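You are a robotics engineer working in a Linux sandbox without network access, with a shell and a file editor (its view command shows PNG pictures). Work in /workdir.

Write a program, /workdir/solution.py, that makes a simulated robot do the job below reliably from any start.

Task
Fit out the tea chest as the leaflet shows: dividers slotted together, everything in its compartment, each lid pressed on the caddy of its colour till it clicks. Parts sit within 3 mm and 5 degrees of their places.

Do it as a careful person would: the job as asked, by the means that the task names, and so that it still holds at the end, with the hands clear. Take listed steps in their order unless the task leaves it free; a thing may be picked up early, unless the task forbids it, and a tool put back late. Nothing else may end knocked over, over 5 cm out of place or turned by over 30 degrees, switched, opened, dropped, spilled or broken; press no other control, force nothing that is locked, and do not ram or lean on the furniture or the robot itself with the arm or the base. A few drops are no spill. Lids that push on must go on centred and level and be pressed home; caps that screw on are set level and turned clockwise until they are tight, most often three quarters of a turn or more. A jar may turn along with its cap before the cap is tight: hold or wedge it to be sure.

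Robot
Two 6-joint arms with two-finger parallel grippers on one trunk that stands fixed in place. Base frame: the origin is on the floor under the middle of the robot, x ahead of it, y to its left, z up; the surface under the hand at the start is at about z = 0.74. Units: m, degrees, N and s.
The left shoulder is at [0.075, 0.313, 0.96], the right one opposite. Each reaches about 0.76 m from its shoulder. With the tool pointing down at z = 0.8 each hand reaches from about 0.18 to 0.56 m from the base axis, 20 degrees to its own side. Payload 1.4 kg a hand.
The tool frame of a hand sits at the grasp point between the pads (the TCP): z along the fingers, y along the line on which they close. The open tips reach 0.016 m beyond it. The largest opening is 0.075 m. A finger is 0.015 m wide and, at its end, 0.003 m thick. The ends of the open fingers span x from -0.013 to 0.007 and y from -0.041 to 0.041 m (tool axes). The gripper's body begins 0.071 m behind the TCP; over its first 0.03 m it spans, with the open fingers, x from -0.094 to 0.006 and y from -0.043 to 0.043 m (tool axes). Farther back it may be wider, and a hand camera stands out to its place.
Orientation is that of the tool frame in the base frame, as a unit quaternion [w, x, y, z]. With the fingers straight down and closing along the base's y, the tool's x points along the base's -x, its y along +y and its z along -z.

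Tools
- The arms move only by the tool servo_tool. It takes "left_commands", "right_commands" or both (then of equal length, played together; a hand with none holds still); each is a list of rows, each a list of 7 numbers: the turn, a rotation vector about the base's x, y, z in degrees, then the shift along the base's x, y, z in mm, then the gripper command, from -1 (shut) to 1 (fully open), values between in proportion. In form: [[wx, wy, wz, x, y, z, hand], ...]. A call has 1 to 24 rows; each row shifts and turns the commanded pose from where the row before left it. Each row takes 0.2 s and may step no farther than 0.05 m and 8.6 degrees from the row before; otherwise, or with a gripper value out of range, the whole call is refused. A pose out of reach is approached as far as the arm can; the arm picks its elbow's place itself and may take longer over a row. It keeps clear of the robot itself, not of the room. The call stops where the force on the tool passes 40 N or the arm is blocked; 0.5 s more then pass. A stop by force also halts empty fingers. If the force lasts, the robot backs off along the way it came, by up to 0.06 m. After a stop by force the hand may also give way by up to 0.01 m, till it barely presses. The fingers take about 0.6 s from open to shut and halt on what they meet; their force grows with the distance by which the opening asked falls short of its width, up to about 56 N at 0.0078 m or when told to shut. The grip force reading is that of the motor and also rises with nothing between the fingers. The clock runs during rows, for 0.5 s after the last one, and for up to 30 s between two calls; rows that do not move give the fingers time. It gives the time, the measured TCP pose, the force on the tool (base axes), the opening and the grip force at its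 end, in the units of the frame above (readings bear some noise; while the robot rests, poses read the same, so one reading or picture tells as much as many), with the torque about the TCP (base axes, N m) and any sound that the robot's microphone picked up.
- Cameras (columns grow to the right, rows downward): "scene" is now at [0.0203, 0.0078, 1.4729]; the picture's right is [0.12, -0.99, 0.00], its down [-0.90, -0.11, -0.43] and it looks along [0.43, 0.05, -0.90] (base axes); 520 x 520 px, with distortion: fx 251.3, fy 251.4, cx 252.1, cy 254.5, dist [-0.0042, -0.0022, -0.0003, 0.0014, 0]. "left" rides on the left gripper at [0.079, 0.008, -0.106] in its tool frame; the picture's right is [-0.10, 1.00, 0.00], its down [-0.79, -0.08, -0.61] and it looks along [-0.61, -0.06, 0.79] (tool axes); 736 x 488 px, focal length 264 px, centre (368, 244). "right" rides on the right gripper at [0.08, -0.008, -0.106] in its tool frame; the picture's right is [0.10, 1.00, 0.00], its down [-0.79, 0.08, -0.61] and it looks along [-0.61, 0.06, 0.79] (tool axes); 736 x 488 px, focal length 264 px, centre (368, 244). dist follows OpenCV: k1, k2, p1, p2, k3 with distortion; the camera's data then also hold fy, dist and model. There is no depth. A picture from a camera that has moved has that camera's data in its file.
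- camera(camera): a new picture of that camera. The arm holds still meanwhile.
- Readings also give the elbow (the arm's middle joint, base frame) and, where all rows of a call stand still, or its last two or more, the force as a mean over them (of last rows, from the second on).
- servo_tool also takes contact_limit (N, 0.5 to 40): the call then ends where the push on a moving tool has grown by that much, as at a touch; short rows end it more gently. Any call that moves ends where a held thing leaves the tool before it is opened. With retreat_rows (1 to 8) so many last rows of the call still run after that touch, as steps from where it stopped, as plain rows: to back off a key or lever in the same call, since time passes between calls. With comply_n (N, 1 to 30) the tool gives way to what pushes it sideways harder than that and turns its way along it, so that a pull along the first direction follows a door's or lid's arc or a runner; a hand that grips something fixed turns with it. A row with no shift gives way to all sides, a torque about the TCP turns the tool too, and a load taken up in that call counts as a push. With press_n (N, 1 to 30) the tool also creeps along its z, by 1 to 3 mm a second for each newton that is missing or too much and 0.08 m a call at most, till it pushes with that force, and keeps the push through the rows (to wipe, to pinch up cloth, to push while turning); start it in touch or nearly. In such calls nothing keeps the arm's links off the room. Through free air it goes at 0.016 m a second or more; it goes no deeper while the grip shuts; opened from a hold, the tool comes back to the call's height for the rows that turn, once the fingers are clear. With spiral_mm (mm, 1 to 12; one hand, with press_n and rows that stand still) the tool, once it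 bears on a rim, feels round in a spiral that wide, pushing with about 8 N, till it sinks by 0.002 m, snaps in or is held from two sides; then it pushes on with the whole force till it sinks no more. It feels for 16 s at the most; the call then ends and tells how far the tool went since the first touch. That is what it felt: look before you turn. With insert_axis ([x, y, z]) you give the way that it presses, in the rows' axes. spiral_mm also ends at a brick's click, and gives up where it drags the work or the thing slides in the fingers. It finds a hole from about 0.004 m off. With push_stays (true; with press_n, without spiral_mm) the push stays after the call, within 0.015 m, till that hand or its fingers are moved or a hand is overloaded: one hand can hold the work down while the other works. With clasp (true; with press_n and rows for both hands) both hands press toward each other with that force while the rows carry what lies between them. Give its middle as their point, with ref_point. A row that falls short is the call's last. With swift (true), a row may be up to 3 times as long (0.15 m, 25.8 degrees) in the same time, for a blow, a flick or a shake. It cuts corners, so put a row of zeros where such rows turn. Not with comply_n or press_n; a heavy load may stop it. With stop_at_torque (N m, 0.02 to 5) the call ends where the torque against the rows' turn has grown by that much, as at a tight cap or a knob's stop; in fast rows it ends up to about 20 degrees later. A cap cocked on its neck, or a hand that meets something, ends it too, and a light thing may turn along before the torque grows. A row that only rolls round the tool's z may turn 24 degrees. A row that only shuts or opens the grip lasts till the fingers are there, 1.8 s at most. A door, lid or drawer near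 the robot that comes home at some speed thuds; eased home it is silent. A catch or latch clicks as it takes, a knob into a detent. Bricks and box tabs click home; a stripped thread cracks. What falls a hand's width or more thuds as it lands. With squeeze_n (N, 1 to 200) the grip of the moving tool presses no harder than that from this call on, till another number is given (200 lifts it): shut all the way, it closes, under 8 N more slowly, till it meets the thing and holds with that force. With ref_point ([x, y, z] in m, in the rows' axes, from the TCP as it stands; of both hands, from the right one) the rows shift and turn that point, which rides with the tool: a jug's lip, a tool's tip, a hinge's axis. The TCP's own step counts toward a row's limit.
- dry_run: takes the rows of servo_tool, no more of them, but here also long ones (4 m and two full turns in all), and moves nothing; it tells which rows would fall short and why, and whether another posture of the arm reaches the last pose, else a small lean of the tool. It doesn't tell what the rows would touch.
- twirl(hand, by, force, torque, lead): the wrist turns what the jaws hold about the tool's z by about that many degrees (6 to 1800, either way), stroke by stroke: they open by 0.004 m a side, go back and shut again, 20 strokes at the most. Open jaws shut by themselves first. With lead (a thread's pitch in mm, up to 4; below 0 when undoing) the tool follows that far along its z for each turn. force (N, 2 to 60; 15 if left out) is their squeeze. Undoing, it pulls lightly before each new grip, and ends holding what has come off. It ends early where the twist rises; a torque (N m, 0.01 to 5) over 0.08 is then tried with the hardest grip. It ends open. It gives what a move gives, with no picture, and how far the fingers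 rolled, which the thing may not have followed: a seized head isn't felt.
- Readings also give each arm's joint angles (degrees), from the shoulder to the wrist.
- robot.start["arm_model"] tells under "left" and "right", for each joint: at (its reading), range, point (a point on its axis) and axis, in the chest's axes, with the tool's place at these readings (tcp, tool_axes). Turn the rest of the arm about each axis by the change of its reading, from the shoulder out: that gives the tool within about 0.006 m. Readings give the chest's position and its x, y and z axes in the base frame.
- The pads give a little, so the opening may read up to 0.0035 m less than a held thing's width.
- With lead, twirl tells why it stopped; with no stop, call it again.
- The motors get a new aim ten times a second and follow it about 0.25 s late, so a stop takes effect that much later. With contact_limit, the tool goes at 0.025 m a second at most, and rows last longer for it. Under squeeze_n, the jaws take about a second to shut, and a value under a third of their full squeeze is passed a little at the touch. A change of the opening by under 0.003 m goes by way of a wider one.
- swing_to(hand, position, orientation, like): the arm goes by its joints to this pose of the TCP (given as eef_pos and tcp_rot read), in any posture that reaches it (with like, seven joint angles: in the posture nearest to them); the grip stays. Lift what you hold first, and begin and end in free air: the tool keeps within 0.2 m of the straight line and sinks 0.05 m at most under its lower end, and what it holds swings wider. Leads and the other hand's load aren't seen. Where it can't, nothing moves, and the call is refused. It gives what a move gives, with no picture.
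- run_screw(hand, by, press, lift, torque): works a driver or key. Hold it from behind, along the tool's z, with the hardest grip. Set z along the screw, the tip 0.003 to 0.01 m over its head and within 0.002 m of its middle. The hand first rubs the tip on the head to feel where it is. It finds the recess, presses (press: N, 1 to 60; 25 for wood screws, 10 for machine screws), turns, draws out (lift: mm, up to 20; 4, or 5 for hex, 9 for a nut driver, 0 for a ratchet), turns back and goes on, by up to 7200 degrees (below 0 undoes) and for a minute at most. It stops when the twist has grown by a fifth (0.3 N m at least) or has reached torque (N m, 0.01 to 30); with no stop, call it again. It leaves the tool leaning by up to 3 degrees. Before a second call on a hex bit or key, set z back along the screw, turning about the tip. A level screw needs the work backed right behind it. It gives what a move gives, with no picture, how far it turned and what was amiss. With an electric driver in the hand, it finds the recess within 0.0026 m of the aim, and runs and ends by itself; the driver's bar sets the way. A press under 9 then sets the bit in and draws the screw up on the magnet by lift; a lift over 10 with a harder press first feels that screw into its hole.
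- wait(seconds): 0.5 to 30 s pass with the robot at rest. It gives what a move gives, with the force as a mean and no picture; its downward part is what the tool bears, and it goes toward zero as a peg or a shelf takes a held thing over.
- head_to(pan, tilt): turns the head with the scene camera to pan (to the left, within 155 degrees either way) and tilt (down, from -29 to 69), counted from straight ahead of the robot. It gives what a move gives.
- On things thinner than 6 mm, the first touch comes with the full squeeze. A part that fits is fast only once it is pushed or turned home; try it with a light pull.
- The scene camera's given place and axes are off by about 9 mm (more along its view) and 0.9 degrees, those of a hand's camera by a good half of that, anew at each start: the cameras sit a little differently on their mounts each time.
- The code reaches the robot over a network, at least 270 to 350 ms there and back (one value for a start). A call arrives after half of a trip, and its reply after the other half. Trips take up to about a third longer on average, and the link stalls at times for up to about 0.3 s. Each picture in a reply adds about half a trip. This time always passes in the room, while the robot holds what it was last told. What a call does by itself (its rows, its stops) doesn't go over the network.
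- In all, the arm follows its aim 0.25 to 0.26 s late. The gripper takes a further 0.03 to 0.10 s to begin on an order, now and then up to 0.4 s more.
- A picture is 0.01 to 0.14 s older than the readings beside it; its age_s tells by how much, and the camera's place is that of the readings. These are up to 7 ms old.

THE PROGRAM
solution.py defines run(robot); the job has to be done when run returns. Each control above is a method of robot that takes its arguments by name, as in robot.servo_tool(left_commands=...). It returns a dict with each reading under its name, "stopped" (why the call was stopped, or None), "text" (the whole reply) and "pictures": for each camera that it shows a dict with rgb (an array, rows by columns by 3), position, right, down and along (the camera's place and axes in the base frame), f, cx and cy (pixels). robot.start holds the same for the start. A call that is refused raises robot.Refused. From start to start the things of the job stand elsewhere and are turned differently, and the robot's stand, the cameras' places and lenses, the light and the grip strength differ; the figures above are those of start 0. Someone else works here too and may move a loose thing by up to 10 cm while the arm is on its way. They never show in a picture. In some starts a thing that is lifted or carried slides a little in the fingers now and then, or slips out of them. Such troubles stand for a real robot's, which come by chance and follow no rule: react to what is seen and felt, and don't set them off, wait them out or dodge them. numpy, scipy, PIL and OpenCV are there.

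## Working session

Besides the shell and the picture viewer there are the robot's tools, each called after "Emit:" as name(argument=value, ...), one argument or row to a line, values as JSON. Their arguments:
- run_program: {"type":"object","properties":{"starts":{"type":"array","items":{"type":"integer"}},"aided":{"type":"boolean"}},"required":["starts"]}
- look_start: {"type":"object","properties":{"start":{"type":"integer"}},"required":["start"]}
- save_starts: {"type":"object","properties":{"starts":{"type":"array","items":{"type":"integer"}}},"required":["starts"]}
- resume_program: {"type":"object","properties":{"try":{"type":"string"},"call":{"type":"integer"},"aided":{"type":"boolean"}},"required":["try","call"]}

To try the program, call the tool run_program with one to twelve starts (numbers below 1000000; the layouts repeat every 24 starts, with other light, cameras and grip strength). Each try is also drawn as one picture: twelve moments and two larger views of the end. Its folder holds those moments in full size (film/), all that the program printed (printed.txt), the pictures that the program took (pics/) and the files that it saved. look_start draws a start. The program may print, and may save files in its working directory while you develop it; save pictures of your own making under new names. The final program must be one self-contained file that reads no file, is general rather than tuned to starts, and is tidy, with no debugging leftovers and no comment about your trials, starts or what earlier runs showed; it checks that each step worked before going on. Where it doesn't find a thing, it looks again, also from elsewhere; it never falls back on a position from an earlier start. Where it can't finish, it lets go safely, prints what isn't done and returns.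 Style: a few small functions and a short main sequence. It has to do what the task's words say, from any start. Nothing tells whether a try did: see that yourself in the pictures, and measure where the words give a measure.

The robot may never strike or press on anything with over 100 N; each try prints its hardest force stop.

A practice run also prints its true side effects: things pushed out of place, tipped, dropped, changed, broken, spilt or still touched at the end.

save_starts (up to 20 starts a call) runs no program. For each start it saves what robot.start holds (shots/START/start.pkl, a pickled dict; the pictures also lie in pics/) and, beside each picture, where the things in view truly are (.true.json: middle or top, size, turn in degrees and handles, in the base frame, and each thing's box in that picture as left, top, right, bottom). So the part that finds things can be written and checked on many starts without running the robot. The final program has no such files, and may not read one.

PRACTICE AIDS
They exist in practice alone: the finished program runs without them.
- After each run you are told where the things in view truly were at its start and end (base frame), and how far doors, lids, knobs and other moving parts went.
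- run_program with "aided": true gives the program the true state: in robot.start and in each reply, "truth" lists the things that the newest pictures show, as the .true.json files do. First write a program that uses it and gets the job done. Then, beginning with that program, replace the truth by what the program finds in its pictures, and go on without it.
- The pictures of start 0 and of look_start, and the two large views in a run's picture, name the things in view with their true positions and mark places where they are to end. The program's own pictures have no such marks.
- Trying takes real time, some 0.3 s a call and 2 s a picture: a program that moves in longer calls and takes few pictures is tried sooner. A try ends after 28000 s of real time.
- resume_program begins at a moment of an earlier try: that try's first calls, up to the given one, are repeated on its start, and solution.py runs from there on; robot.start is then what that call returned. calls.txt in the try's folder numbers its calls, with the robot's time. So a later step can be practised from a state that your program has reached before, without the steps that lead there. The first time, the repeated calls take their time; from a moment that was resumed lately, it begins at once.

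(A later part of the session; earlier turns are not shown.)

```bash
cd /workdir && cat src/h_bench.py src/i_skills.py
```

```text
# ---------------------------------------------------------------- the bench

FLOOR, DEPTH, LID_SEAT = 8., 37.7, 50.
TOLERANCE = 2.
IN_PLANE = np.array([1, 0, 1, 0, 1, 0])
TEAS = ("green", "yellow", "red", "blue", "purple")
ROW = (112, 56, 0, -56, -112)
# The leaflet, in its order: what goes where in the chest.
LEAFLET = (
    [("long divider", "wood", shift(z=FLOOR) @ turn(Z, 90))]
    + [("short divider", "wood", shift(0, y, FLOOR)) for y in (-84, -28, 28, 84)]
    + [("caddy", tea, shift(28, y, FLOOR)) for tea, y in zip(TEAS, ROW)]
    + [("lid", tea, shift(28, y, FLOOR + LID_SEAT)) for tea, y in zip(TEAS, ROW)]
    + [("carton", "pink", shift(-28, 0, FLOOR))]
    + [("jar", colour, shift(-28, y, FLOOR))
       for colour, y in (("amber", -112), ("white", -56), ("white", 56), ("amber", 112))])


class Slot:
    """A place in the chest, and the part that has been put there."""

    def __init__(self, kind, colour, place):
        self.kind, self.colour, self.place, self.part = kind, colour, place, None
        self.tries = self.amendments = 0

    def __str__(self):
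        return f"{self.colour} {self.kind} at y = {self.place[Y, 3]:.0f} mm"

    def filled(self):
        return self.part is not None and self.part.stowed

    def miss(self, chest):
        """How far the part is off its place, in mm; a degree counts as 0.6 mm."""
        off = inv(chest.pose @ self.place) @ self.part.pose
        heading = 0 if self.part.round else abs((heading_of(off) + 45) % 90 - 45)
        return max(norm(place_of(off)), .6 * lean_of(off), .6 * heading)

    def done(self, chest):
        """Whether the part sits well enough. A caddy is centred when it gets its lid."""
        allowed = TOLERANCE + self.amendments / 3 + 3 * (self.kind == "caddy")
        return self.filled() and self.miss(chest) < allowed


class Bench:
    """The arms, and what is known of the table: the chest, the parts, and their slots."""

    def __init__(self, robot):
        self.arms = [Arm(robot, "left", 1), Arm(robot, "right", -1)]
        self.slots = [Slot(*entry) for entry in LEAFLET]
        self.parts = [Thing(kind, colour) for kind, colour, _ in LEAFLET]
        self.robot, self.chest, self.bounds, self.chest_lost = robot, None, None, False

    def get_to_know(self):
        """Calibrates the arms, and finds the chest, the table's edges and the parts."""
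        for arm in self.arms:
            arm.park()
        self.chest = find_chest(self.robot)
        views = survey(self.arms, self.chest, table_spots(self.chest), calibrate(self.arms, self.chest))
        self.bounds = table_bounds(views, self.chest)
        detect(views, [self.chest] + self.parts, self.parts, self.region().T)
        LOG('bounds', self.bounds - place_of(self.chest.pose), 'missing', [str(part) for part in self.parts if part.pose is None])

    def region(self):
        """The part of the table where things may lie."""
        return np.minimum(self.bounds[:, :2] + [[15, 35], [-35, -35]], 860)

    def clear_view(self):
        for arm in self.arms:
            if not arm.load:
                arm.set_grip(FULL_OPENING)
            arm.park()

    def search(self, thing):
        """Looks for a thing around where it was last seen, or else for all loose ones anew."""
        spots, region, wanted = table_spots(self.chest), self.region(), [thing]
        if thing.last_seen is not None and thing.searches % 2 == 0:
            spots = spots[norm((spots - thing.last_seen)[:, :2]) < 140]
            region = np.clip(thing.last_seen[:2] + [[-180], [180]], *region)
        else:
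            wanted = [part for part in self.parts if not part.stowed]
        thing.searches += 1
        self.clear_view()
        views = survey(self.arms, self.chest, spots)
        for part in wanted:
            part.pose = None
        detect(views, [self.chest] + self.parts, wanted, region.T)
        LOG('search', thing, None if thing.pose is None else untwist(thing.pose))
        if thing.pose is None:
            raise Setback(f"the {thing} is not to be seen")

    def search_chest(self):
        self.clear_view()
        self.set_chest(find_chest(self.robot).pose)
        self.chest_lost = False

    def other(self, arm):
        return self.arms[arm is self.arms[0]]

    def part(self, kind, colour):
        return next(part for part in self.parts if (part.kind, part.colour) == (kind, colour))

    def solids(self, *but):
        return solids_of([self.chest] + self.parts, but)

    def screens(self, view, *but):
        """All that may hide something from a hand's camera, the other hand included."""
        other = self.other(view.arm)
        return self.solids(*but) + hand_solids(other.tool, other.opening)

    def gap_at(self, pose):
        """By how much the fingers may open wider than a thing at the pose."""
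        inside = (abs(place_of(inv(self.chest.pose) @ pose))[:2] < self.chest.size[:2] / 2).all()
        return RELEASE_GAP if inside else PICK_GAP

    def set_chest(self, pose):
        for part in self.parts:
            if part.stowed:
                part.pose = pose @ inv(self.chest.pose) @ part.pose
        self.chest.pose = pose

    def dividers(self):
        return [part for part in self.parts if part.stowed and "divider" in part.kind]

    def chest_edges(self, eye):
        """The edges of the chest, and the far top edges of the dividers in it."""
        edges = self.chest.edges(eye)
        for part in self.dividers():
            seat = inv(self.chest.pose) @ part.pose
            away = -np.sign(apply(inv(seat), eye)[Y])
            ends = apply(seat, np.array([(x * part.size[X], 2 * away, part.size[Z]) for x in (-.47, .47)]))
            edges += line(*ends, seat[:3, Y] * away, part.colour)
        return edges

    def chest_in(self, view):
        """The chest's pose as the picture shows it."""
        start = shift(*self.chest.pose[:2, 3], TABLE) @ turn(Z, heading_of(self.chest.pose))
        screens = self.screens(view, self.chest, *self.dividers())
        for slack in (4, 12, 30):
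            fit = Fit(view, self.chest_edges, start, start, (slack, slack, 2.5, .6, .6, slack / 4), screens)
            LOG('  chest', view.arm.name, fit.offset, 'q', fit.quality, 'shown', fit.shown, norm(fit.spread.T))
            SHOW(view, fit, 'chest')
            if fit.quality > .6:
                return fit.pose
        self.chest_lost = True
        raise Setback("the chest is not where it was")

    def look_at_chest(self, arm):
        view = arm.look()
        self.set_chest(self.chest_in(view))
        return view

    def sight(self, view, thing, slack, height):
        """Takes a thing's pose from a picture."""
        fit = refit(view, thing, thing.pose, slack, self.screens(view, thing), height)
        LOG('  sight', thing, step_between(thing.pose, fit.pose), 'q', fit.support, fit.tint, 'shown', fit.shown, norm(fit.spread.T))
        SHOW(view, fit, str(thing))
        if not fit.found():
            raise thing.lose("is not where it was")
        thing.pose = fit.pose

    def measure(self, arm, watcher=None):
        """Takes from pictures where the chest is, and how the arm's load sits in its fingers.

        A watcher's side view adds how the load has slid and turned between the pads.
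        """
        view, thing = self.look_at_chest(arm), arm.load[0]
        start, pinch = arm.tool @ twist(untwist(arm.load[1]) * IN_PLANE), arm.tool @ shift(z=PINCH)
        if watcher:
            side = watcher.look()
            side.pose = self.chest.pose @ inv(self.chest_in(side)) @ side.pose
        for spread in ((3, .7, 3, .6, 4, .6), (8, 1, 8, 1, 12, 1)):
            fit = Fit(view, thing.edges, start, pinch, spread, self.screens(view, thing))
            LOG('  load', thing, fit.offset, 'q', fit.support, fit.tint, 'shown', fit.shown, norm(fit.spread.T))
            SHOW(view, fit, 'load')
            if watcher:
                fit = Fit(side, thing.edges, fit.pose if fit.found() else start, pinch,
                          spread * IN_PLANE + .01, self.screens(side, thing))
                LOG('  side', thing, fit.offset, 'q', fit.support, fit.tint, 'shown', fit.shown, norm(fit.spread.T))
                SHOW(side, fit, 'load')
            if fit.found():
                thing.pose, arm.load = fit.pose, (thing, inv(arm.tool) @ fit.pose)
                TRUTH('held', self, thing)
                return view
        raise Setback(f"the {thing} is not to be seen in the fingers")


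# ---------------------------------------------------------------- taking and placing

def take(bench, arm, plan):
    """Looks at the thing from above and from close by, and grips it."""
    thing = plan.thing
    bench.other(arm).park()
    arm.set_grip(FULL_OPENING)
    arm.travel(arm.raised(plan.taking(arm)[2], CRUISE))
    bench.sight(arm.look(), thing, 8, 4)
    cost, way, grasp = plan.taking(arm)
    LOG('take', thing, arm.name, cost, 'tilt', 180 - lean_of(grasp), 180 - lean_of(way), 'at', untwist(thing.pose))
    if np.isinf(cost):
        raise Setback(f"the {arm.name} hand cannot get at the {thing}")
    thing.pose = grasp @ inv(way)
    arm.tried.append(grasp)
    opening = thing.size[Y] + bench.gap_at(thing.pose)
    tips = apply(grasp, finger_sections(opening)[:, 0].reshape(-1, 3))[:, Z].min()
    above = shift(z=2 * thing.middle()[Z, 3] - thing.bottom(thing.pose) + 9 - tips)
    arm.set_grip(opening)
    if norm(step_between(arm.tool, grasp)[3:]) > 15:
        arm.travel(above @ grasp)
    else:
        arm.slide(above @ grasp)
    bench.sight(arm.look(), thing, 3, 2)
    grasp = thing.pose @ way
    arm.settle(above @ grasp, bench.gap_at(thing.pose) / 7, 5)
    arm.slide(grasp, 8)
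    arm.settle(grasp, 1.5, 3)
    arm.grip_now(0)
    LOG('gripped', thing, arm.opening, step_between(grasp, arm.tool))
    if abs(arm.opening - thing.size[Y] * .95) > 1 + thing.size[Y] * .1:
        arm.grip_now(opening)
        raise thing.lose("was missed")
    thing.stowed, thing.taken_at = False, thing.pose
    arm.load = thing, twist(untwist(inv(arm.tool) @ grasp) * IN_PLANE) @ inv(way)


def let_go(bench, arm, stowed=False):
    """Opens the fingers as far as there is room, and draws the hand up."""
    thing, arm.load = arm.load[0], None
    thing.stowed = stowed
    arm.grip_now(thing.size[Y] + bench.gap_at(thing.pose))
    arm.move(arm.line(arm.aim, arm.raised(arm.tool, CRUISE), 10))


def put_down(bench, arm, pose):
    """Puts the load on the table."""
    thing = arm.load[0]
    arm.tried.append(arm.holding(pose))
    arm.travel(arm.holding(shift(z=10) @ pose))
    arm.lean(arm.holding(shift(z=-2.5) @ pose), pace=4)
    let_go(bench, arm)
    thing.pose = shift(*(place_of(thing.pose) - place_of(pose))[:2]) @ pose


class Placing:
    """An arm bringing its load to a seat, which is a pose in the chest."""

    def __init__(self, bench, arm, place, pose):
        """Of the turns that the load may have in its place, the seat has that of the pose."""
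        self.bench, self.arm, self.thing = bench, arm, arm.load[0]
        heading = heading_of(inv(bench.chest.pose @ place) @ pose)
        self.seat = place @ turn(Z, heading if self.thing.round else 90 * round(heading / 90))

    def at(self, offset):
        """The tool pose at which the load is off its seat by the offset."""
        return self.arm.holding(self.bench.chest.pose @ self.seat @ offset)

    def over(self, height):
        return self.at(shift(z=height))

    def offset(self):
        return inv(self.bench.chest.pose @ self.seat) @ self.thing.pose

    def heights(self):
        """How high both ends of the load's foot are over the seat."""
        return apply(self.offset(), np.outer((-.5, .5), (self.thing.size[X], 0, 0)))[:, Z]

    def watcher(self):
        """Brings the other hand's camera to where it sees the load from the side, and the chest."""
        watcher, holder = self.bench.other(self.arm), hand_solids(self.arm.tool, self.arm.opening)
        points = np.vstack([self.thing.corners(), self.bench.chest.corners()])
        tools = vantages(watcher, self.bench.chest)
        eyes = place_of(tools @ watcher.mount)
        rays = apply(inv(self.thing.middle(self.bench.chest.pose @ self.seat @ shift(z=DEPTH))), eyes)
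        merits = 400 * in_sight(watcher, tools, points).mean(1) - norm(rays) + 250 * np.minimum(abs(unit(rays)[:, Y]), .7)
        merits -= 1e3 * (distances(apply(tools, hand_points(FULL_OPENING)[::2]), holder + self.thing.solids()).min(1) < 60)
        merits -= 100 * watcher.staleness(tools)
        best = np.argsort(-merits)[:40]
        watcher.tried.append(tools[max(best, key=lambda k: merits[k] - 400 * hidden(eyes[k], points, holder).mean())])
        watcher.set_grip(FULL_OPENING)
        watcher.travel(watcher.tried[-1])
        return watcher

    def enter(self, watcher):
        """Lines a divider up over its grooves and dips it, aiming a little aside if it is caught."""
        along = 0
        for near, far in ((0, 0), (0, 0), (1.5, -1.5), (-1.5, 1.5), (1.5, 1.5), (-1.5, -1.5)):
            aim = shift(along, (near + far) / 2) @ turn(Z, np.degrees((far - near) / self.thing.size[X]))
            self.arm.slide(self.at(aim @ shift(z=DEPTH + 6)), 8)
            self.bench.measure(self.arm, watcher)
            LOG('hover', untwist(self.offset()), self.heights() - DEPTH)
            self.arm.settle(self.at(aim @ shift(z=DEPTH + 4)), .5)
            LOG('aimed', untwist(inv(aim) @ self.offset()), along, near, far)
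            self.arm.lean(self.at(aim @ shift(z=DEPTH - 10)), pace=7)
            self.bench.measure(self.arm, watcher)
            LOG('entered', untwist(self.offset()), self.heights() - DEPTH)
            caught = self.heights() > DEPTH - 3
            if not caught.any():
                return
            along = np.clip(self.offset()[X, 3], -.5, .5) + caught @ [.8, -.8] if caught.sum() == 1 else -along
        raise Setback(f"the {self.thing} does not find its grooves")

    def slot_in(self):
        """Enters a divider in its grooves, pushes it home, and looks at it once it is let go."""
        bench, arm, watcher = self.bench, self.arm, self.watcher()
        self.enter(watcher)
        for along, aside in ((0, 0), (2, 0), (-2, 0), (0, 2), (0, -2)):
            arm.lean(self.at(shift(along, aside, -3)), pace=3)
            bench.measure(arm, watcher)
            LOG('down', untwist(self.offset()), self.heights())
            if self.heights().max() < 2:
                break
        else:
            raise Setback(f"the {self.thing} does not go down")
        let_go(bench, arm)
        view = bench.look_at_chest(watcher)
        seated = self.thing.pose = bench.chest.pose @ self.seat
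        fit = Fit(view, self.thing.edges, seated, self.thing.middle(), (.5, .1, 3, .1, 2, .1), bench.screens(view, self.thing))
        SHOW(view, fit, 'seated')
        self.thing.pose = fit.pose
        LOG('seated', untwist(self.offset()), self.heights(), fit.quality, fit.shown)
        if not fit.found():
            raise self.thing.lose("is not in its grooves")
        if self.heights().max() > 2.5:
            raise Setback(f"the {self.thing} has not gone home")
        self.thing.pose, self.thing.stowed = seated, True

    def lower_in(self):
        """Lowers a caddy, a jar or the carton into its compartment."""
        self.arm.slide(self.over(DEPTH + 7))
        self.bench.measure(self.arm)
        self.arm.settle(self.over(DEPTH + 4))
        self.arm.lean(self.over(DEPTH - 9), pace=4)
        if self.heights().mean() > DEPTH - 4:
            raise Setback(f"the {self.thing} has caught on an edge")
        self.arm.slide(self.over(3), 8)

    def press_on(self, view):
        """Sets a lid on its caddy, and presses it till it clicks."""
        bench, arm, caddy = self.bench, self.arm, self.bench.part("caddy", self.thing.colour)

        def on_caddy(height):
            return self.at(shift(*place_of(inv(bench.chest.pose @ self.seat) @ caddy.pose)[:2], height))

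        fit = refit(view, caddy, caddy.pose, 2, bench.screens(view, caddy), .5)
        LOG('  caddy', step_between(caddy.pose, fit.pose), 'q', fit.support, fit.tint, 'shown', fit.shown)
        SHOW(view, fit, 'caddy')
        if fit.found():
            caddy.pose = fit.pose
        arm.slide(on_caddy(18))
        bench.measure(arm)
        arm.settle(on_caddy(14), .5)
        TRUTH('over', bench, self.thing)
        arm.clicked = False
        arm.lean(on_caddy(1), pace=2)
        LOG('on caddy', untwist(self.offset()))
        TRUTH('on', bench, self.thing)
        with contextlib.suppress(Setback):
            for force in (6, 12, 17, 22):
                if not arm.clicked:
                    arm.press(force)
                    LOG('pressed', untwist(self.offset()))
            arm.lean(on_caddy(1), pace=2)
        if not (arm.clicked and arm.load):
            raise Setback(f"the {self.thing} has not clicked")

    def set_down(self):
        """Centres the load on its seat, lets it go, and looks where it has come to rest."""
        bench, thing = self.bench, self.thing
        with contextlib.suppress(Setback):
            bench.look_at_chest(self.arm)
            self.arm.settle(self.over(1.5), .5)
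        if not self.arm.load:
            raise Setback(f"the {thing} has slipped out")
        LOG('release', untwist(self.offset()))
        rest = shift(*self.offset()[:2, 3])
        let_go(bench, self.arm, stowed=True)
        thing.pose = bench.chest.pose @ self.seat @ rest
        check(bench, bench.look_at_chest(self.arm), thing)


def check(bench, view, thing):
    """Takes from a picture where a part stands in the chest; a lid has its caddy with it."""
    bench.sight(view, thing, 2.5, .5)
    if thing.kind == "lid":
        bench.part("caddy", thing.colour).pose = thing.pose @ shift(z=-LID_SEAT)
    TRUTH('stowed', bench, thing)
```

```bash
cd /workdir && cat src/z_main.py zdev.py ed.py mock2.py lg.sh t7all.sh
```

```text
# ---------------------------------------------------------------- the job

TRIES = 12


def choose(bench, slot):
    """The arm and the plan that fill the slot most easily."""
    parts = [part for part in bench.parts if (part.kind, part.colour) == (slot.kind, slot.colour)]
    parts = [slot.part] if slot.filled() else [part for part in parts if not part.stowed]
    if all(part.pose is None for part in parts):
        bench.search(max(parts, key=lambda part: part.last_seen is not None))
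    plans = [Plan(bench, part, bench.chest.pose @ slot.place) for part in parts if part.pose is not None]
    options = [(plan.taking(arm)[0], arm, plan) for plan in plans for arm in bench.arms]
    cost, arm, plan = min(options, key=lambda option: option[0])
    LOG('PLAN', slot, arm.name, cost)
    if np.isinf(cost):
        raise plan.thing.lose("is out of reach")
    return arm, plan


def carry(bench, arm, plan, slot):
    """Carries the load over the chest, if it can go there. Gives its destination and a picture."""
    for _ in range(3):
        pose, final = plan.destination(arm)
        if not final:
            return pose, None
        over = arm.raised(arm.holding(pose), CRUISE)
        arm.travel(over)
        view = bench.measure(arm)
        plan.poses[0] = bench.chest.pose @ slot.place
        pose, final = plan.destination(arm)
        if final and norm(step_between(over, arm.raised(arm.holding(pose), CRUISE))) < 25:
            return pose, view
    raise Setback(f"the {plan.thing} cannot be brought over its place")


def advance(bench, slot):
    """Brings the slot's part one step on: to a stop on the table, into the chest, or to rights."""
    if bench.chest_lost:
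        bench.search_chest()
    arm, amending = next((arm for arm in bench.arms if arm.load), None), slot.filled()
    if arm:
        plan = Plan(bench, arm.load[0], bench.chest.pose @ slot.place)
    else:
        arm, plan = choose(bench, slot)
        take(bench, arm, plan)
    slot.amendments += amending
    pose, view = (plan.thing.pose, None) if amending else carry(bench, arm, plan, slot)
    LOG('destination', view is not None, untwist(pose), 'tilt', 180 - lean_of(arm.holding(pose)), 'margin', arm.joints_for(arm.holding(pose))[1])
    if not view and not amending:
        return put_down(bench, arm, pose)
    slot.part = plan.thing
    placing = Placing(bench, arm, slot.place, pose)
    if "divider" in slot.kind:
        return placing.slot_in()
    if not amending:
        placing.press_on(view) if slot.kind == "lid" else placing.lower_in()
    placing.set_down()


def attempt(step, *arguments):
    """Takes a step, and tells whether it went through."""
    try:
        step(*arguments)
    except Setback as setback:
        LOG('SETBACK', setback)
        print(f"Setback: {setback}.")
        return False
    return True


def fill(bench, slot):
    """Works on a slot till its part sits well. Tells whether it does."""
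    for arm in bench.arms:
        arm.tried = []
    while not slot.done(bench.chest) and slot.tries < TRIES:
        slot.tries += 1
        attempt(advance, bench, slot)
    LOG('DONE' if slot.done(bench.chest) else 'FAILED', slot, slot.tries, slot.filled() and slot.miss(bench.chest))
    return slot.done(bench.chest)


def withdraw(bench, arm):
    """Puts back what the hand still holds, and takes the hand away."""
    if arm.load:
        put_down(bench, arm, arm.load[0].taken_at)
    arm.park()


def fit_out(bench):
    """Fills the slots in the leaflet's order, leaving out what depends on a failed step."""
    for slot in MODE(bench.slots):
        if slot.kind == "lid" and not bench.part("caddy", slot.colour).stowed:
            continue
        if not fill(bench, slot):
            for arm in bench.arms:
                any(attempt(withdraw, bench, arm) for _ in range(3))
            if "divider" in slot.kind or any(arm.load for arm in bench.arms):
                return


def run(robot):
    bench = Bench(robot)
    if any(attempt(bench.get_to_know) for _ in range(3)):
        fit_out(bench)
    for arm in bench.arms:
        any(attempt(withdraw, bench, arm) for _ in range(3))
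    for slot in bench.slots:
        if not slot.done(bench.chest):
            print(f"Not done: the {slot}.")


import pickle, time, traceback
_out = open('out.txt', 'w'); _clock = [0, 0, 0]; _last = [None, None]
np.set_printoptions(precision=2, suppress=True, linewidth=200)
def LOG(*a):
    print('[%d p%d t%d]' % tuple(_clock), *['%.2f' % x if isinstance(x, float) else x for x in a], file=_out, flush=True)
class Recorder:
    def __init__(s, robot):
        s._r = robot; s.start = robot.start; s.Refused = robot.Refused; s.f = open('log.pkl', 'wb'); s.put('start', {}, robot.start)
    def put(s, name, kw, r):
        r = dict(r)
        if r.get('pictures'): r['pictures'] = {c: {k: v for k, v in p.items() if k != 'rgb' or name == 'start'} for c, p in r['pictures'].items()}
        pickle.dump((name, kw, r), s.f); s.f.flush()
    def __getattr__(s, name):
        def call(**kw):
            r = getattr(s._r, name)(**kw); _last[0] = r; _clock[0] += 1; _clock[1] += name == 'camera'; _clock[2] = r.get('clock', _clock[2]); s.put(name, kw, r)
            if name != 'camera':
                extra = [l for l in r['text'].split('\n') if not l.startswith(('clock', 'left_', 'right_', 'chest ', 'head ', 'left joints', 'right joints', 'stops so far'))]
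                if extra: LOG('TEXT', *extra)
            return r
        return call
_run = run
def run(robot):
    t, c = time.time(), time.process_time(); _last[1] = robot.start
    try: _run(Recorder(robot))
    except Exception: LOG(traceback.format_exc()); print(traceback.format_exc()[-300:])
    LOG('real', time.time() - t, 'cpu', time.process_time() - c)
_shown = [None, 0]
def SHOW(view, fit, text):
    if _shown[0] is not view: _shown[:] = [view, 0, view.rgb[:, :, ::-1].copy()]
    im = _shown[2]; _shown[1] += 1
    if hasattr(fit, 'debug'):
        px, n, fo, w, sh, miss = fit.debug
        for u, ww, s, m in zip(px + view.centre, w, sh, miss):
            if s: cv2.circle(im, tuple(np.round(u * 8).astype(int).tolist()), 5, (0, 255, 0) if ww > 0 and abs(m) < .8 else (255, 0, 255), -1, cv2.LINE_AA, 3)
    cv2.putText(im, 'p%d %s q%.2f' % (_clock[1], text, fit.quality), (3, 15 * _shown[1]), 0, .5, (0, 255, 255))
    cv2.imwrite('f%03d.jpg' % _clock[1], im)

def TRUTH(tag, bench, thing):
    rel = untwist(inv(bench.chest.pose) @ thing.pose)
    T = [t for t in (_last[0].get('truth') or []) if t['name'].startswith({'amber': 'honey', 'white': 'creamer', 'wood': 'long'}.get(thing.colour, thing.colour)) or t['name'] == 'long divider']
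    LOG('TRUTH', tag, thing, rel, [(t['name'], t['centre'], t['yaw'], t['tilt']) for t in T])
def MODE(slots):
    import os
    LOG('cwd', os.getcwd())
    n = [k for k in range(24) if pickle.load(open(f'/workdir/shots/{k}/start.pkl', 'rb'))['left_eef_pos'] == _last[1]['left_eef_pos']]
    LOG('start', n)
    return slots[5:] if n and n[0] in (0, 1) else slots
_withdraw = withdraw
def withdraw(bench, arm):
    _withdraw(bench, arm)
    for s in bench.slots:
        if s.filled() and arm.side < 0: LOG('FINAL', s, untwist(inv(bench.chest.pose @ s.place) @ s.part.pose))
def sub(f,*pairs):
    s=open(f).read()
    for a,b in zip(pairs[::2],pairs[1::2]):
        if isinstance(a,tuple):
            i=s.index(a[0]); j=s.index(a[1],i) if a[1] else len(s); s=s[:i]+b+s[j:]
        else:
            assert s.count(a)==1,(f,a,s.count(a)); s=s.replace(a,b)
    open(f,'w').write(s)
from mock import *
import dev
exec(open('src/z_main.py').read(),dev.__dict__)
L=pickle.load(open('layouts.pkl','rb')); start=readlog('010_start0')[0][2]
def layout(k):
    T={(t['name'],tuple(np.round(t['centre'],2))):t for t in L[k]}
    for f in glob.glob(f'shots/{k}/pics/*.true.json'):
        j=json.load(open(f)); j=j if isinstance(j,list) else [v for v in j.values() if isinstance(v,list) and v and isinstance(v[0],dict)][0]
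        for t in j:
            if not any(n==t['name'] and norm(np.array(c)-t['centre'])<.02 for n,c in T): T[t['name'],tuple(np.round(t['centre'],2))]=t
    out=[]
    for t in T.values():
        th=thing_of(t)
        if not th: continue
        if th.kind=='lid': th.pose=shift(*th.pose[:2,3],t['foot_top_z'][0]*1000+(4 if t['tilt'] else 0))
        if t['tilt']>60: th.pose=th.middle()@turn(X,90)@shift(z=-th.size[2]/2)
        out.append(th)
    return out
def go(k):
    R=Mock(start); dev.Fit=FakeFit; dev.FRICTION[:]=0; dev.SOFTNESS[:]=0; b=dev.Bench(R); b.parts=layout(k)
    ld=b.part('long divider','wood'); b.chest=Thing('chest','brown',shift(ld.pose[0,3]+25.5,ld.pose[1,3]-213,740)); c=place_of(b.chest.pose)
    b.bounds=c+np.array([[-232,-600,0],[485,600,1000]])
    for a in b.arms: a.white=np.ones(3)
    ev=[]; cur=[None]
    R.width=lambda n:cur[0].size[1]-1
    def take(bench,arm,plan):
        cur[0]=plan.thing; _take(bench,arm,plan); ev.append('%s%d(%d%s)'%(arm.name[0],180-lean_of(arm.tool),arm.joints_for(arm.tool)[1],'@%d'%inv(arm.load[1])[0,3] if 'long' in plan.thing.kind else ''))
    def let_go(bench,arm,stowed=False):
        ev.append('>%d(%d) '%(180-lean_of(arm.tool),arm.joints_for(arm.tool)[1])); _let(bench,arm,stowed)
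    _take,_let,_press=dev.take,dev.let_go,dev.Arm.press; dev.take,dev.let_go=take,let_go
    dev.Arm.press=lambda s,f:setattr(s,'clicked',True)
    def search(th): raise KeyError
    b.search=search; t=time.process_time(); out=[]
    for a in b.arms: a.park()
    for s in b.slots[:int(os.environ.get('N',20))]:
        ev.clear()
        try: ok=dev.fill(b,s)
        except (KeyError,ValueError): ok=None
        if ok is None and not any((p.kind,p.colour)==(s.kind,s.colour) and not p.stowed for p in b.parts): continue
        out.append(('' if ok else '**')+s.colour[:2]+s.kind[:2]+':'+''.join(ev).strip().replace(' ',','))
    print(k,c[:2].round(),' '.join(out),'calls',R.calls,'pics',R.pics,'rows',R.rows,'cpu %d'%(time.process_time()-t),flush=True)
    dev.take,dev.let_go,dev.Arm.press=_take,_let,_press
VERB[0]=int(os.environ.get('V',0))
for k in sys.argv[1:]: go(int(k))
# lg.sh run from-call to-call
awk -v a=$2 -v b=$3 '{n=substr($1,2)+0} n>=a&&n<=b' runs/$1/out.txt | grep -v -e examine -e fingers -e ' survey ' -e nudge | sed -E "s/  +/ /g; s/\[ /[/g" | cut -c1-${W:-210}
R=$(ls /tmp/sv_*.pkl | sed 's/.*sv_//; s/.pkl//' | grep -e "${1:-.}")
echo $R | tr ' ' '\n' | xargs -P2 -I{} sh -c 'V=1 timeout 200 python3 t7.py {} > /tmp/t7_{}.txt 2>&1'
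for r in $R; do tail -1 /tmp/t7_$r.txt | cut -c1-400; done
```

```bash
cd /workdir && cat cal5.py; echo ------; cat t7.py; echo ------; cat mock.py; echo -----; cat ev.py; echo ----; cat dev.py; echo ---; cat tg.py
```

```text
from cal2 import *
import collections
def bare(e):
    v=view_of(e); v.covered=v.covered*0; return v
def groove(eye,r,z):
    pts=CIRCLE*r+[0,0,z]; far=np.sum((eye-pts)*CIRCLE,1)<-.3*norm(eye[:2])
    return samples(pts[far],np.cross([0,0,1],CIRCLE)[far],CIRCLE[far],None)
if __name__=='__main__':
  seated=lambda eye,c,r,rt,zt,rn,zn,rg,zg: wall_edges(eye,r,0,15,c)+far_near(eye,rt,zt,rn,zn,c,c)+groove(eye,rg,zg)
  R=collections.defaultdict(list); rs=np.random.default_rng(0)
  for e in D:
    if e['tag']!='held': continue
    th=Thing(e['kind'],e['colour']); 
    for rep in range(3 if e['kind']=='lid' else 1):
      start=e['tool']@twist(rs.normal(size=6)*[2,0,2,0,1.5,0])@inv(e['tool'])@e['true']
      fits={'mask':Fit(view_of(e),th.edges,start,e['pivot'],e['spread'],e['solids']),'bare':Fit(bare(e),th.edges,start,e['pivot'],e['spread'],e['solids']+hand_solids(e['tool'],e['opening'])[3:])}
      if e['kind']=='lid': fits['groove']=Fit(bare(e),lambda eye:th.edges(eye)+groove(eye,19.15,15.85),start,e['pivot'],e['spread'],e['solids']+hand_solids(e['tool'],e['opening'])[3:])
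      for n,fit in fits.items():
        d=place_of(th.middle(fit.pose))-place_of(th.middle(e['true'])); ray=place_of(e['true'])-place_of(e['pose'])
        R[e['kind'],e['colour']*(e['kind']=='jar'),e['tag'],n].append([*rotate(turn(Z,-np.degrees(np.arctan2(ray[1],ray[0]))),d),fit.support,fit.tint,fit.shown])
  for k,r in sorted(R.items()): r=np.array(r); print(k,len(r),'mean',r.mean(0),'sd',r[:,:3].std(0),'max',norm(r[:,:2]).max().round(1),'min',r[:,3:].min(0))
------
from dev import *
for run in sys.argv[1:]:
    VERB[0]=int(os.environ.get("V",0)); chest,views,T,bounds=pickle.load(open(f'/tmp/sv_{run}.pkl','rb')); P=[Thing(k,c) for k,c,_ in LEAFLET]; t=time.process_time()
    detect(views,P+[chest],P,np.minimum(bounds[:, :2] + [[15, 35], [-35, -35]], 860).T); out=[]
    for p in P:
        if p.pose is None: out.append(f'**{p} missing'); continue
        C=[(place_of(p.middle())-place_of(t.middle())+[0,0,8*(p.kind=='lid')],t.tilt) for t in T if str(t)==str(p)]
        if C:
            d,tl=min(C,key=lambda d:norm(d[0]))
            if norm(d)>9 or abs(lean_of(p.pose)-tl)>4: out.append('%s %s %d/%d'%(p,np.round(d).astype(int),lean_of(p.pose),tl))
    print(run,'%.0fs'%(time.process_time()-t),out,flush=True)
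    pickle.dump((chest.pose,bounds,[(p.kind,p.colour,p.pose) for p in P]),open(f'v/det_{run}.pkl','wb'))
------
from dev import *
class Mock:
    """ideal arms; blank pictures"""
    class Refused(Exception): pass
    def __init__(s,start,last=None):
        s.start=start; s.r={k:v for k,v in (last or start).items() if k!='pictures'}; s.r['stopped']=None; s.r['text']=''; s.calls=s.pics=s.rows=0; s.width=lambda name:4
        s.mount={n:inv(s.pose(n,start))@camera_pose(start['pictures'][n]) for n in('left','right')}
    def pose(s,n,r=None):
        r=r or s.r; w,x,y,z=r[n+'_tcp_rot']; p=shift(*np.multiply(r[n+'_eef_pos'],1000)); p[:3,:3]=Rotation.from_quat([x,y,z,w]).as_matrix(); return p
    def servo_tool(s,**kw):
        s.calls+=1
        for n in('left','right'):
            rows=kw.get(n+'_commands')
            if rows is None: continue
            assert 1<=len(rows)<=24; p=s.pose(n); s.rows+=len(rows)
            for r in rows:
                r=np.array(r); assert norm(r[:3])<=8.6 and norm(r[3:6])<=50 and abs(r[6])<=1,r
                p=stepped(p,np.r_[r[3:6],r[:3]])
            x,y,z,w=Rotation.from_matrix(p[:3,:3]).as_quat(); s.r=dict(s.r); s.r[n+'_tcp_rot']=[w,x,y,z]; s.r[n+'_eef_pos']=list(place_of(p)/1000); s.r[n+'_grip_width']=((r[6]+1)*37.5 or s.width(n))/1000
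        return s.r
    def camera(s,camera):
        s.pics+=1; p=dict(s.start['pictures'][camera])
        if camera!='scene': T=s.pose(camera)@s.mount[camera]; p.update(position=place_of(T)/1000,right=T[:3,0],down=T[:3,1],along=T[:3,2])
        return dict(s.r,pictures={camera:p})
class FakeFit:
    def __init__(s,view,edges_of,start,pivot,spread,solids=()):
        Outline(view,edges_of,start,solids); s.pose=start; s.offset=np.zeros(6); s.spread=np.full(6,.1); s.shown=s.support=s.tint=s.quality=1.
class Switch:
    def __init__(s,run): s.r=Replay(run); s.start=s.r.start; s.Refused=s.r.Refused
    def __getattr__(s,name):
        def call(**kw):
            import dev
            try: return getattr(s.r,name)(**kw)
            except End: s.r=Mock(s.start,s.r.last); dev.Fit=FakeFit; dev.FRICTION[:]=0; print('== mock'); return getattr(s.r,name)(**kw)
        return call
if __name__=='__main__':
    import dev; exec(open(sys.argv[1]).read(),dev.__dict__); dev.run(Switch(sys.argv[2]))
FakeFit.found=lambda s:True
-----
# ev.py runprefix : errors of estimates against truth
from dev import *
def chest_of(T):
    D=[t for t in T if 'divider' in t['name']]
    if len(D)<5 or max(abs(t['centre'][2]-.767) for t in D)>.002: return None
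    S=np.array(sorted([t['centre'][:2] for t in D if 'short' in t['name']],key=lambda c:c[1]))*1000; Lg=[t for t in D if 'long' in t['name']][0]
    if abs(Lg['yaw'])<45 or abs(np.diff(S[:,1])-56).max()>4: return None
    yaw=np.mean([(t['yaw']+45)%90-45 for t in D]+[-np.degrees(np.polyfit(S[:,1],S[:,0],1)[0])]*3); c=(S.sum(0)+np.array(Lg['centre'][:2])*1000)/5
    return shift(*c,740)@turn(Z,yaw)
def tname(colour,kind): return {'caddy':colour+' tea caddy','lid':colour+' caddy lid','jar':'honey jar' if colour=='amber' else 'creamer jar','carton':'pink sugar carton'}[kind]
def rows(run):
    L=readlog(run); tilt=0
    for l in open(f'runs/{run}/out.txt'):
        m=re.search(r'destination.*tilt ([\d.]+)',l)
        if m: tilt=float(m[1])
        m=re.match(r'\[(\d+) p(\d+) .*TRUTH (\w+) (\w+) (caddy|lid|jar|carton) \[(.*?)\]',l)
        if not m: continue
        T=L[int(m[1])][2].get('truth') or []; C=chest_of(T); est=np.array(m[6].split(),float)
        if C is None: continue
        name=tname(m[4],'caddy' if m[5]=='lid' and m[3]=='stowed' else m[5]); P=[apply(inv(C),np.array(t['centre'])*1000) for t in T if t['name']==name]
        if not P: continue
        p=min(P,key=lambda p:norm(p[:2]-est[:2])); h={'lid':8,'caddy':30,'jar':29,'carton':29}[m[5]]
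        mid=place_of(twist(est)@shift(z=h)); d=mid-p
        if m[5]=='lid' and m[3]=='stowed': d[2]-=28
        seat=np.array([np.sign(p[0])*28,round(p[1]/56)*56])
        yield dict(run=run,call=int(m[1]),pic=int(m[2]),tag=m[3],colour=m[4],kind=m[5],tilt=tilt,err=rotate(turn(Z,-est[5]),d),true=p[:2]-seat,est=mid[:2]-seat,head=est[5],z=mid[2])
if __name__=='__main__':
    R=[r for run in sorted(glob.glob(f'runs/{sys.argv[1]}*')) for r in rows(run[5:])]
    pickle.dump(R,open('/tmp/ev.pkl','wb'))
    for kind in('caddy','lid','jar','carton'):
        for tag in('held','over','stowed'):
            for lo,hi in((0,17),(17,27),(27,90)):
                E=np.array([r['err'] for r in R if (r['kind'],r['tag'])==(kind,tag) and lo<=r['tilt']<hi and norm(r['err'])<15])
                if len(E)>1: print(kind,tag,lo,len(E),'mean',E.mean(0),'sd',E.std(0),'| true off rms',np.sqrt(np.mean([norm(r['true'])**2 for r in R if (r['kind'],r['tag'])==(kind,tag) and lo<=r['tilt']<hi])).round(1))
----
import re,glob,pickle,sys,time,json,os
def LOG(*a): print(*["%.2f"%x if isinstance(x,float) else x for x in a]) if VERB[0] else 0
VERB=[1]
def SHOW(*a): pass
def TRUTH(*a): pass
def MODE(s): return s
exec(''.join(open(f).read() for f in sorted(glob.glob('/workdir/src/[a-y]_*.py'))))
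from data import load
from sheet import sheet, Image
np.set_printoptions(precision=2,suppress=True,linewidth=170)
NOM={'left':twist([79,8,-106,-28.46,-31.35,91.75]),'right':twist([80,-8,-106,-30.63,-27.68,81.06])}
def campose(p):
    T=shift(*np.array(p['position'])*1000); T[:3,:3]=Rotation.from_matrix(np.c_[p['right'],p['down'],p['along']]).as_matrix(); return T
def whiteof(rgb):
    a=rgb[::4,::4].reshape(-1,3).astype(float); l=a.sum(1); return np.median(a[l>np.percentile(l,80)],0)
def draw(view,fits,box=None,sc=1,text=''):
    im=np.clip(255*np.clip(view.rgb/view.white*.8,0,1)**.75,0,255).astype('u1'); im[view.covered>0]=im[view.covered>0]*.8+[0,0,50]
    if box is None: box=(0,0,im.shape[1],im.shape[0])
    if isinstance(box,int):
        c=np.median(fits[0].debug[0]+view.centre,0).astype(int); c=np.clip(c,box,[im.shape[1]-box,im.shape[0]-box]); box=(c[0]-box,c[1]-box,c[0]+box,c[1]+box)
    im=cv2.resize(im[box[1]:box[3],box[0]:box[2]],None,fx=sc,fy=sc,interpolation=cv2.INTER_CUBIC)
    for f in fits:
        if not hasattr(f,'debug'): continue
        px,n,fo,w,sh,miss=f.debug; px=px+view.centre
        for u,ww,s,m in zip(px,w,sh,miss):
            if s: cv2.circle(im,tuple(np.round(((u+.5-box[:2])*sc-.5)*8).astype(int).tolist()),8 if sc>1 else 5,(0,255,0) if ww>0 and abs(m)<.8 else (255,0,255),-1,cv2.LINE_AA,3)
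    cv2.putText(im,text,(3,12),0,.4,(0,255,255))
    return Image.fromarray(im)
def readlog(run):
    out=[]; f=open(f'/workdir/runs/{run}/log.pkl','rb')
    try:
        while True: out.append(pickle.load(f))
    except Exception: pass
    files=[x for x in sorted(glob.glob(f'/workdir/runs/{run}/pics/*.png'),key=lambda x:int(x.split('/')[-1].split('_')[0])) if not x.split('/')[-1].startswith('000_')]
    k=0
    for e in out:
        if e[0]=='camera' and k<len(files): e[2]['file']=files[k]; k+=1
    return out
class End(BaseException): pass
class Replay:
    """gives the recorded replies in order"""
    class Refused(Exception): pass
    def __init__(s,run,stop=None): s.log=readlog(run); s.start=s.log[0][2]; s.i=0; s.stop=stop or len(s.log)-1; s.truth={}
    def __getattr__(s,name):
        def call(**kw):
            if s.i>=s.stop: raise End()
            if name!=s.log[s.i+1][0]:
                if name=='camera':
                    while s.log[s.i+1][0]!='camera': s.i+=1
                else: return s.last
            s.i+=1; n,k,r=s.log[s.i]
            if n=='camera':
                c=k['camera']; r=dict(r); r['pictures']={c:dict(r['pictures'][c],rgb=cv2.imread(r['file'])[:,:,::-1].copy())}
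            else: s.last=r
            return r
        return call
def truths(run):
    T={}
    for n,k,r in readlog(run):
        for t in r.get('truth') or []: T[t['name'],tuple(np.round(t['centre'],2))]=t
    return list(T.values())
def thing_of(t):
    n=t['name']; w=n.split()
    th=Thing('lid',w[0]) if 'lid' in n else Thing('caddy',w[0]) if 'caddy' in n else Thing('jar','amber' if 'honey' in n else 'white') if 'jar' in n else Thing('carton','pink') if 'carton' in n else Thing(n,'wood') if 'divider' in n else None
    if th: th.pose=shift(*np.multiply(t['centre'],1000))@turn(Z,t['yaw'])@shift(z=-th.size[2]/2); th.tilt=t['tilt']
    return th
def surveyed(run):
    Arm.move=lambda s,p:s.rebase()
    r=Replay(run); arms=[Arm(r,'left',1),Arm(r,'right',-1)]
    for a in arms: a.park()
    chest=find_chest(r); views=calibrate(arms,chest)
    m=re.search(r'p(\d+) t\d+\] bounds',open(f'/workdir/runs/{run}/out.txt').read()) if os.path.exists(f'/workdir/runs/{run}/out.txt') else None
    while len(views)<(int(m[1])-1 if m else 24):
        try: 
            nxt=[e for e in r.log[r.i+1:] if e[0]=='camera' and e[1]['camera']!='scene'][0]
        except IndexError: break
        a=arms[nxt[1]['camera']=='right']; views.append(a.look())
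    return r,arms,chest,views
---
from dev import *
def joints(r,h,side):
    w,x,y,z=r[h+'_tcp_rot']; P=shift(*np.multiply(r[h+'_eef_pos'],1000)); P[:3,:3]=Rotation.from_quat([x,y,z,w]).as_matrix(); return inverse(side,P)[0]
for run in sorted(glob.glob('runs/01[23]*')):
    L=readlog(run[5:]); out=[]
    for k,(n,kw,r) in enumerate(L):
        if n!='servo_tool': continue
        a,b=skeleton(1,joints(r,'left',1)),skeleton(-1,joints(r,'right',-1)); d=norm(a[:,None]-b); i=np.unravel_index(d.argmin(),d.shape)
        out.append((round(d.min()),k,int(i[0]),int(i[1]),'MEET' if 'other arm' in r['text'] else 'LEANT' if 'leant' in r['text'] else ''))
    print(run,[o for o in out if o[-1]][:4],'| free',sorted(o for o in out if not o[-1])[:3])
print(skeleton(1,PARKED)); print(skeleton(1,PARKED+[-30,0,0,0,0,-30]))
```

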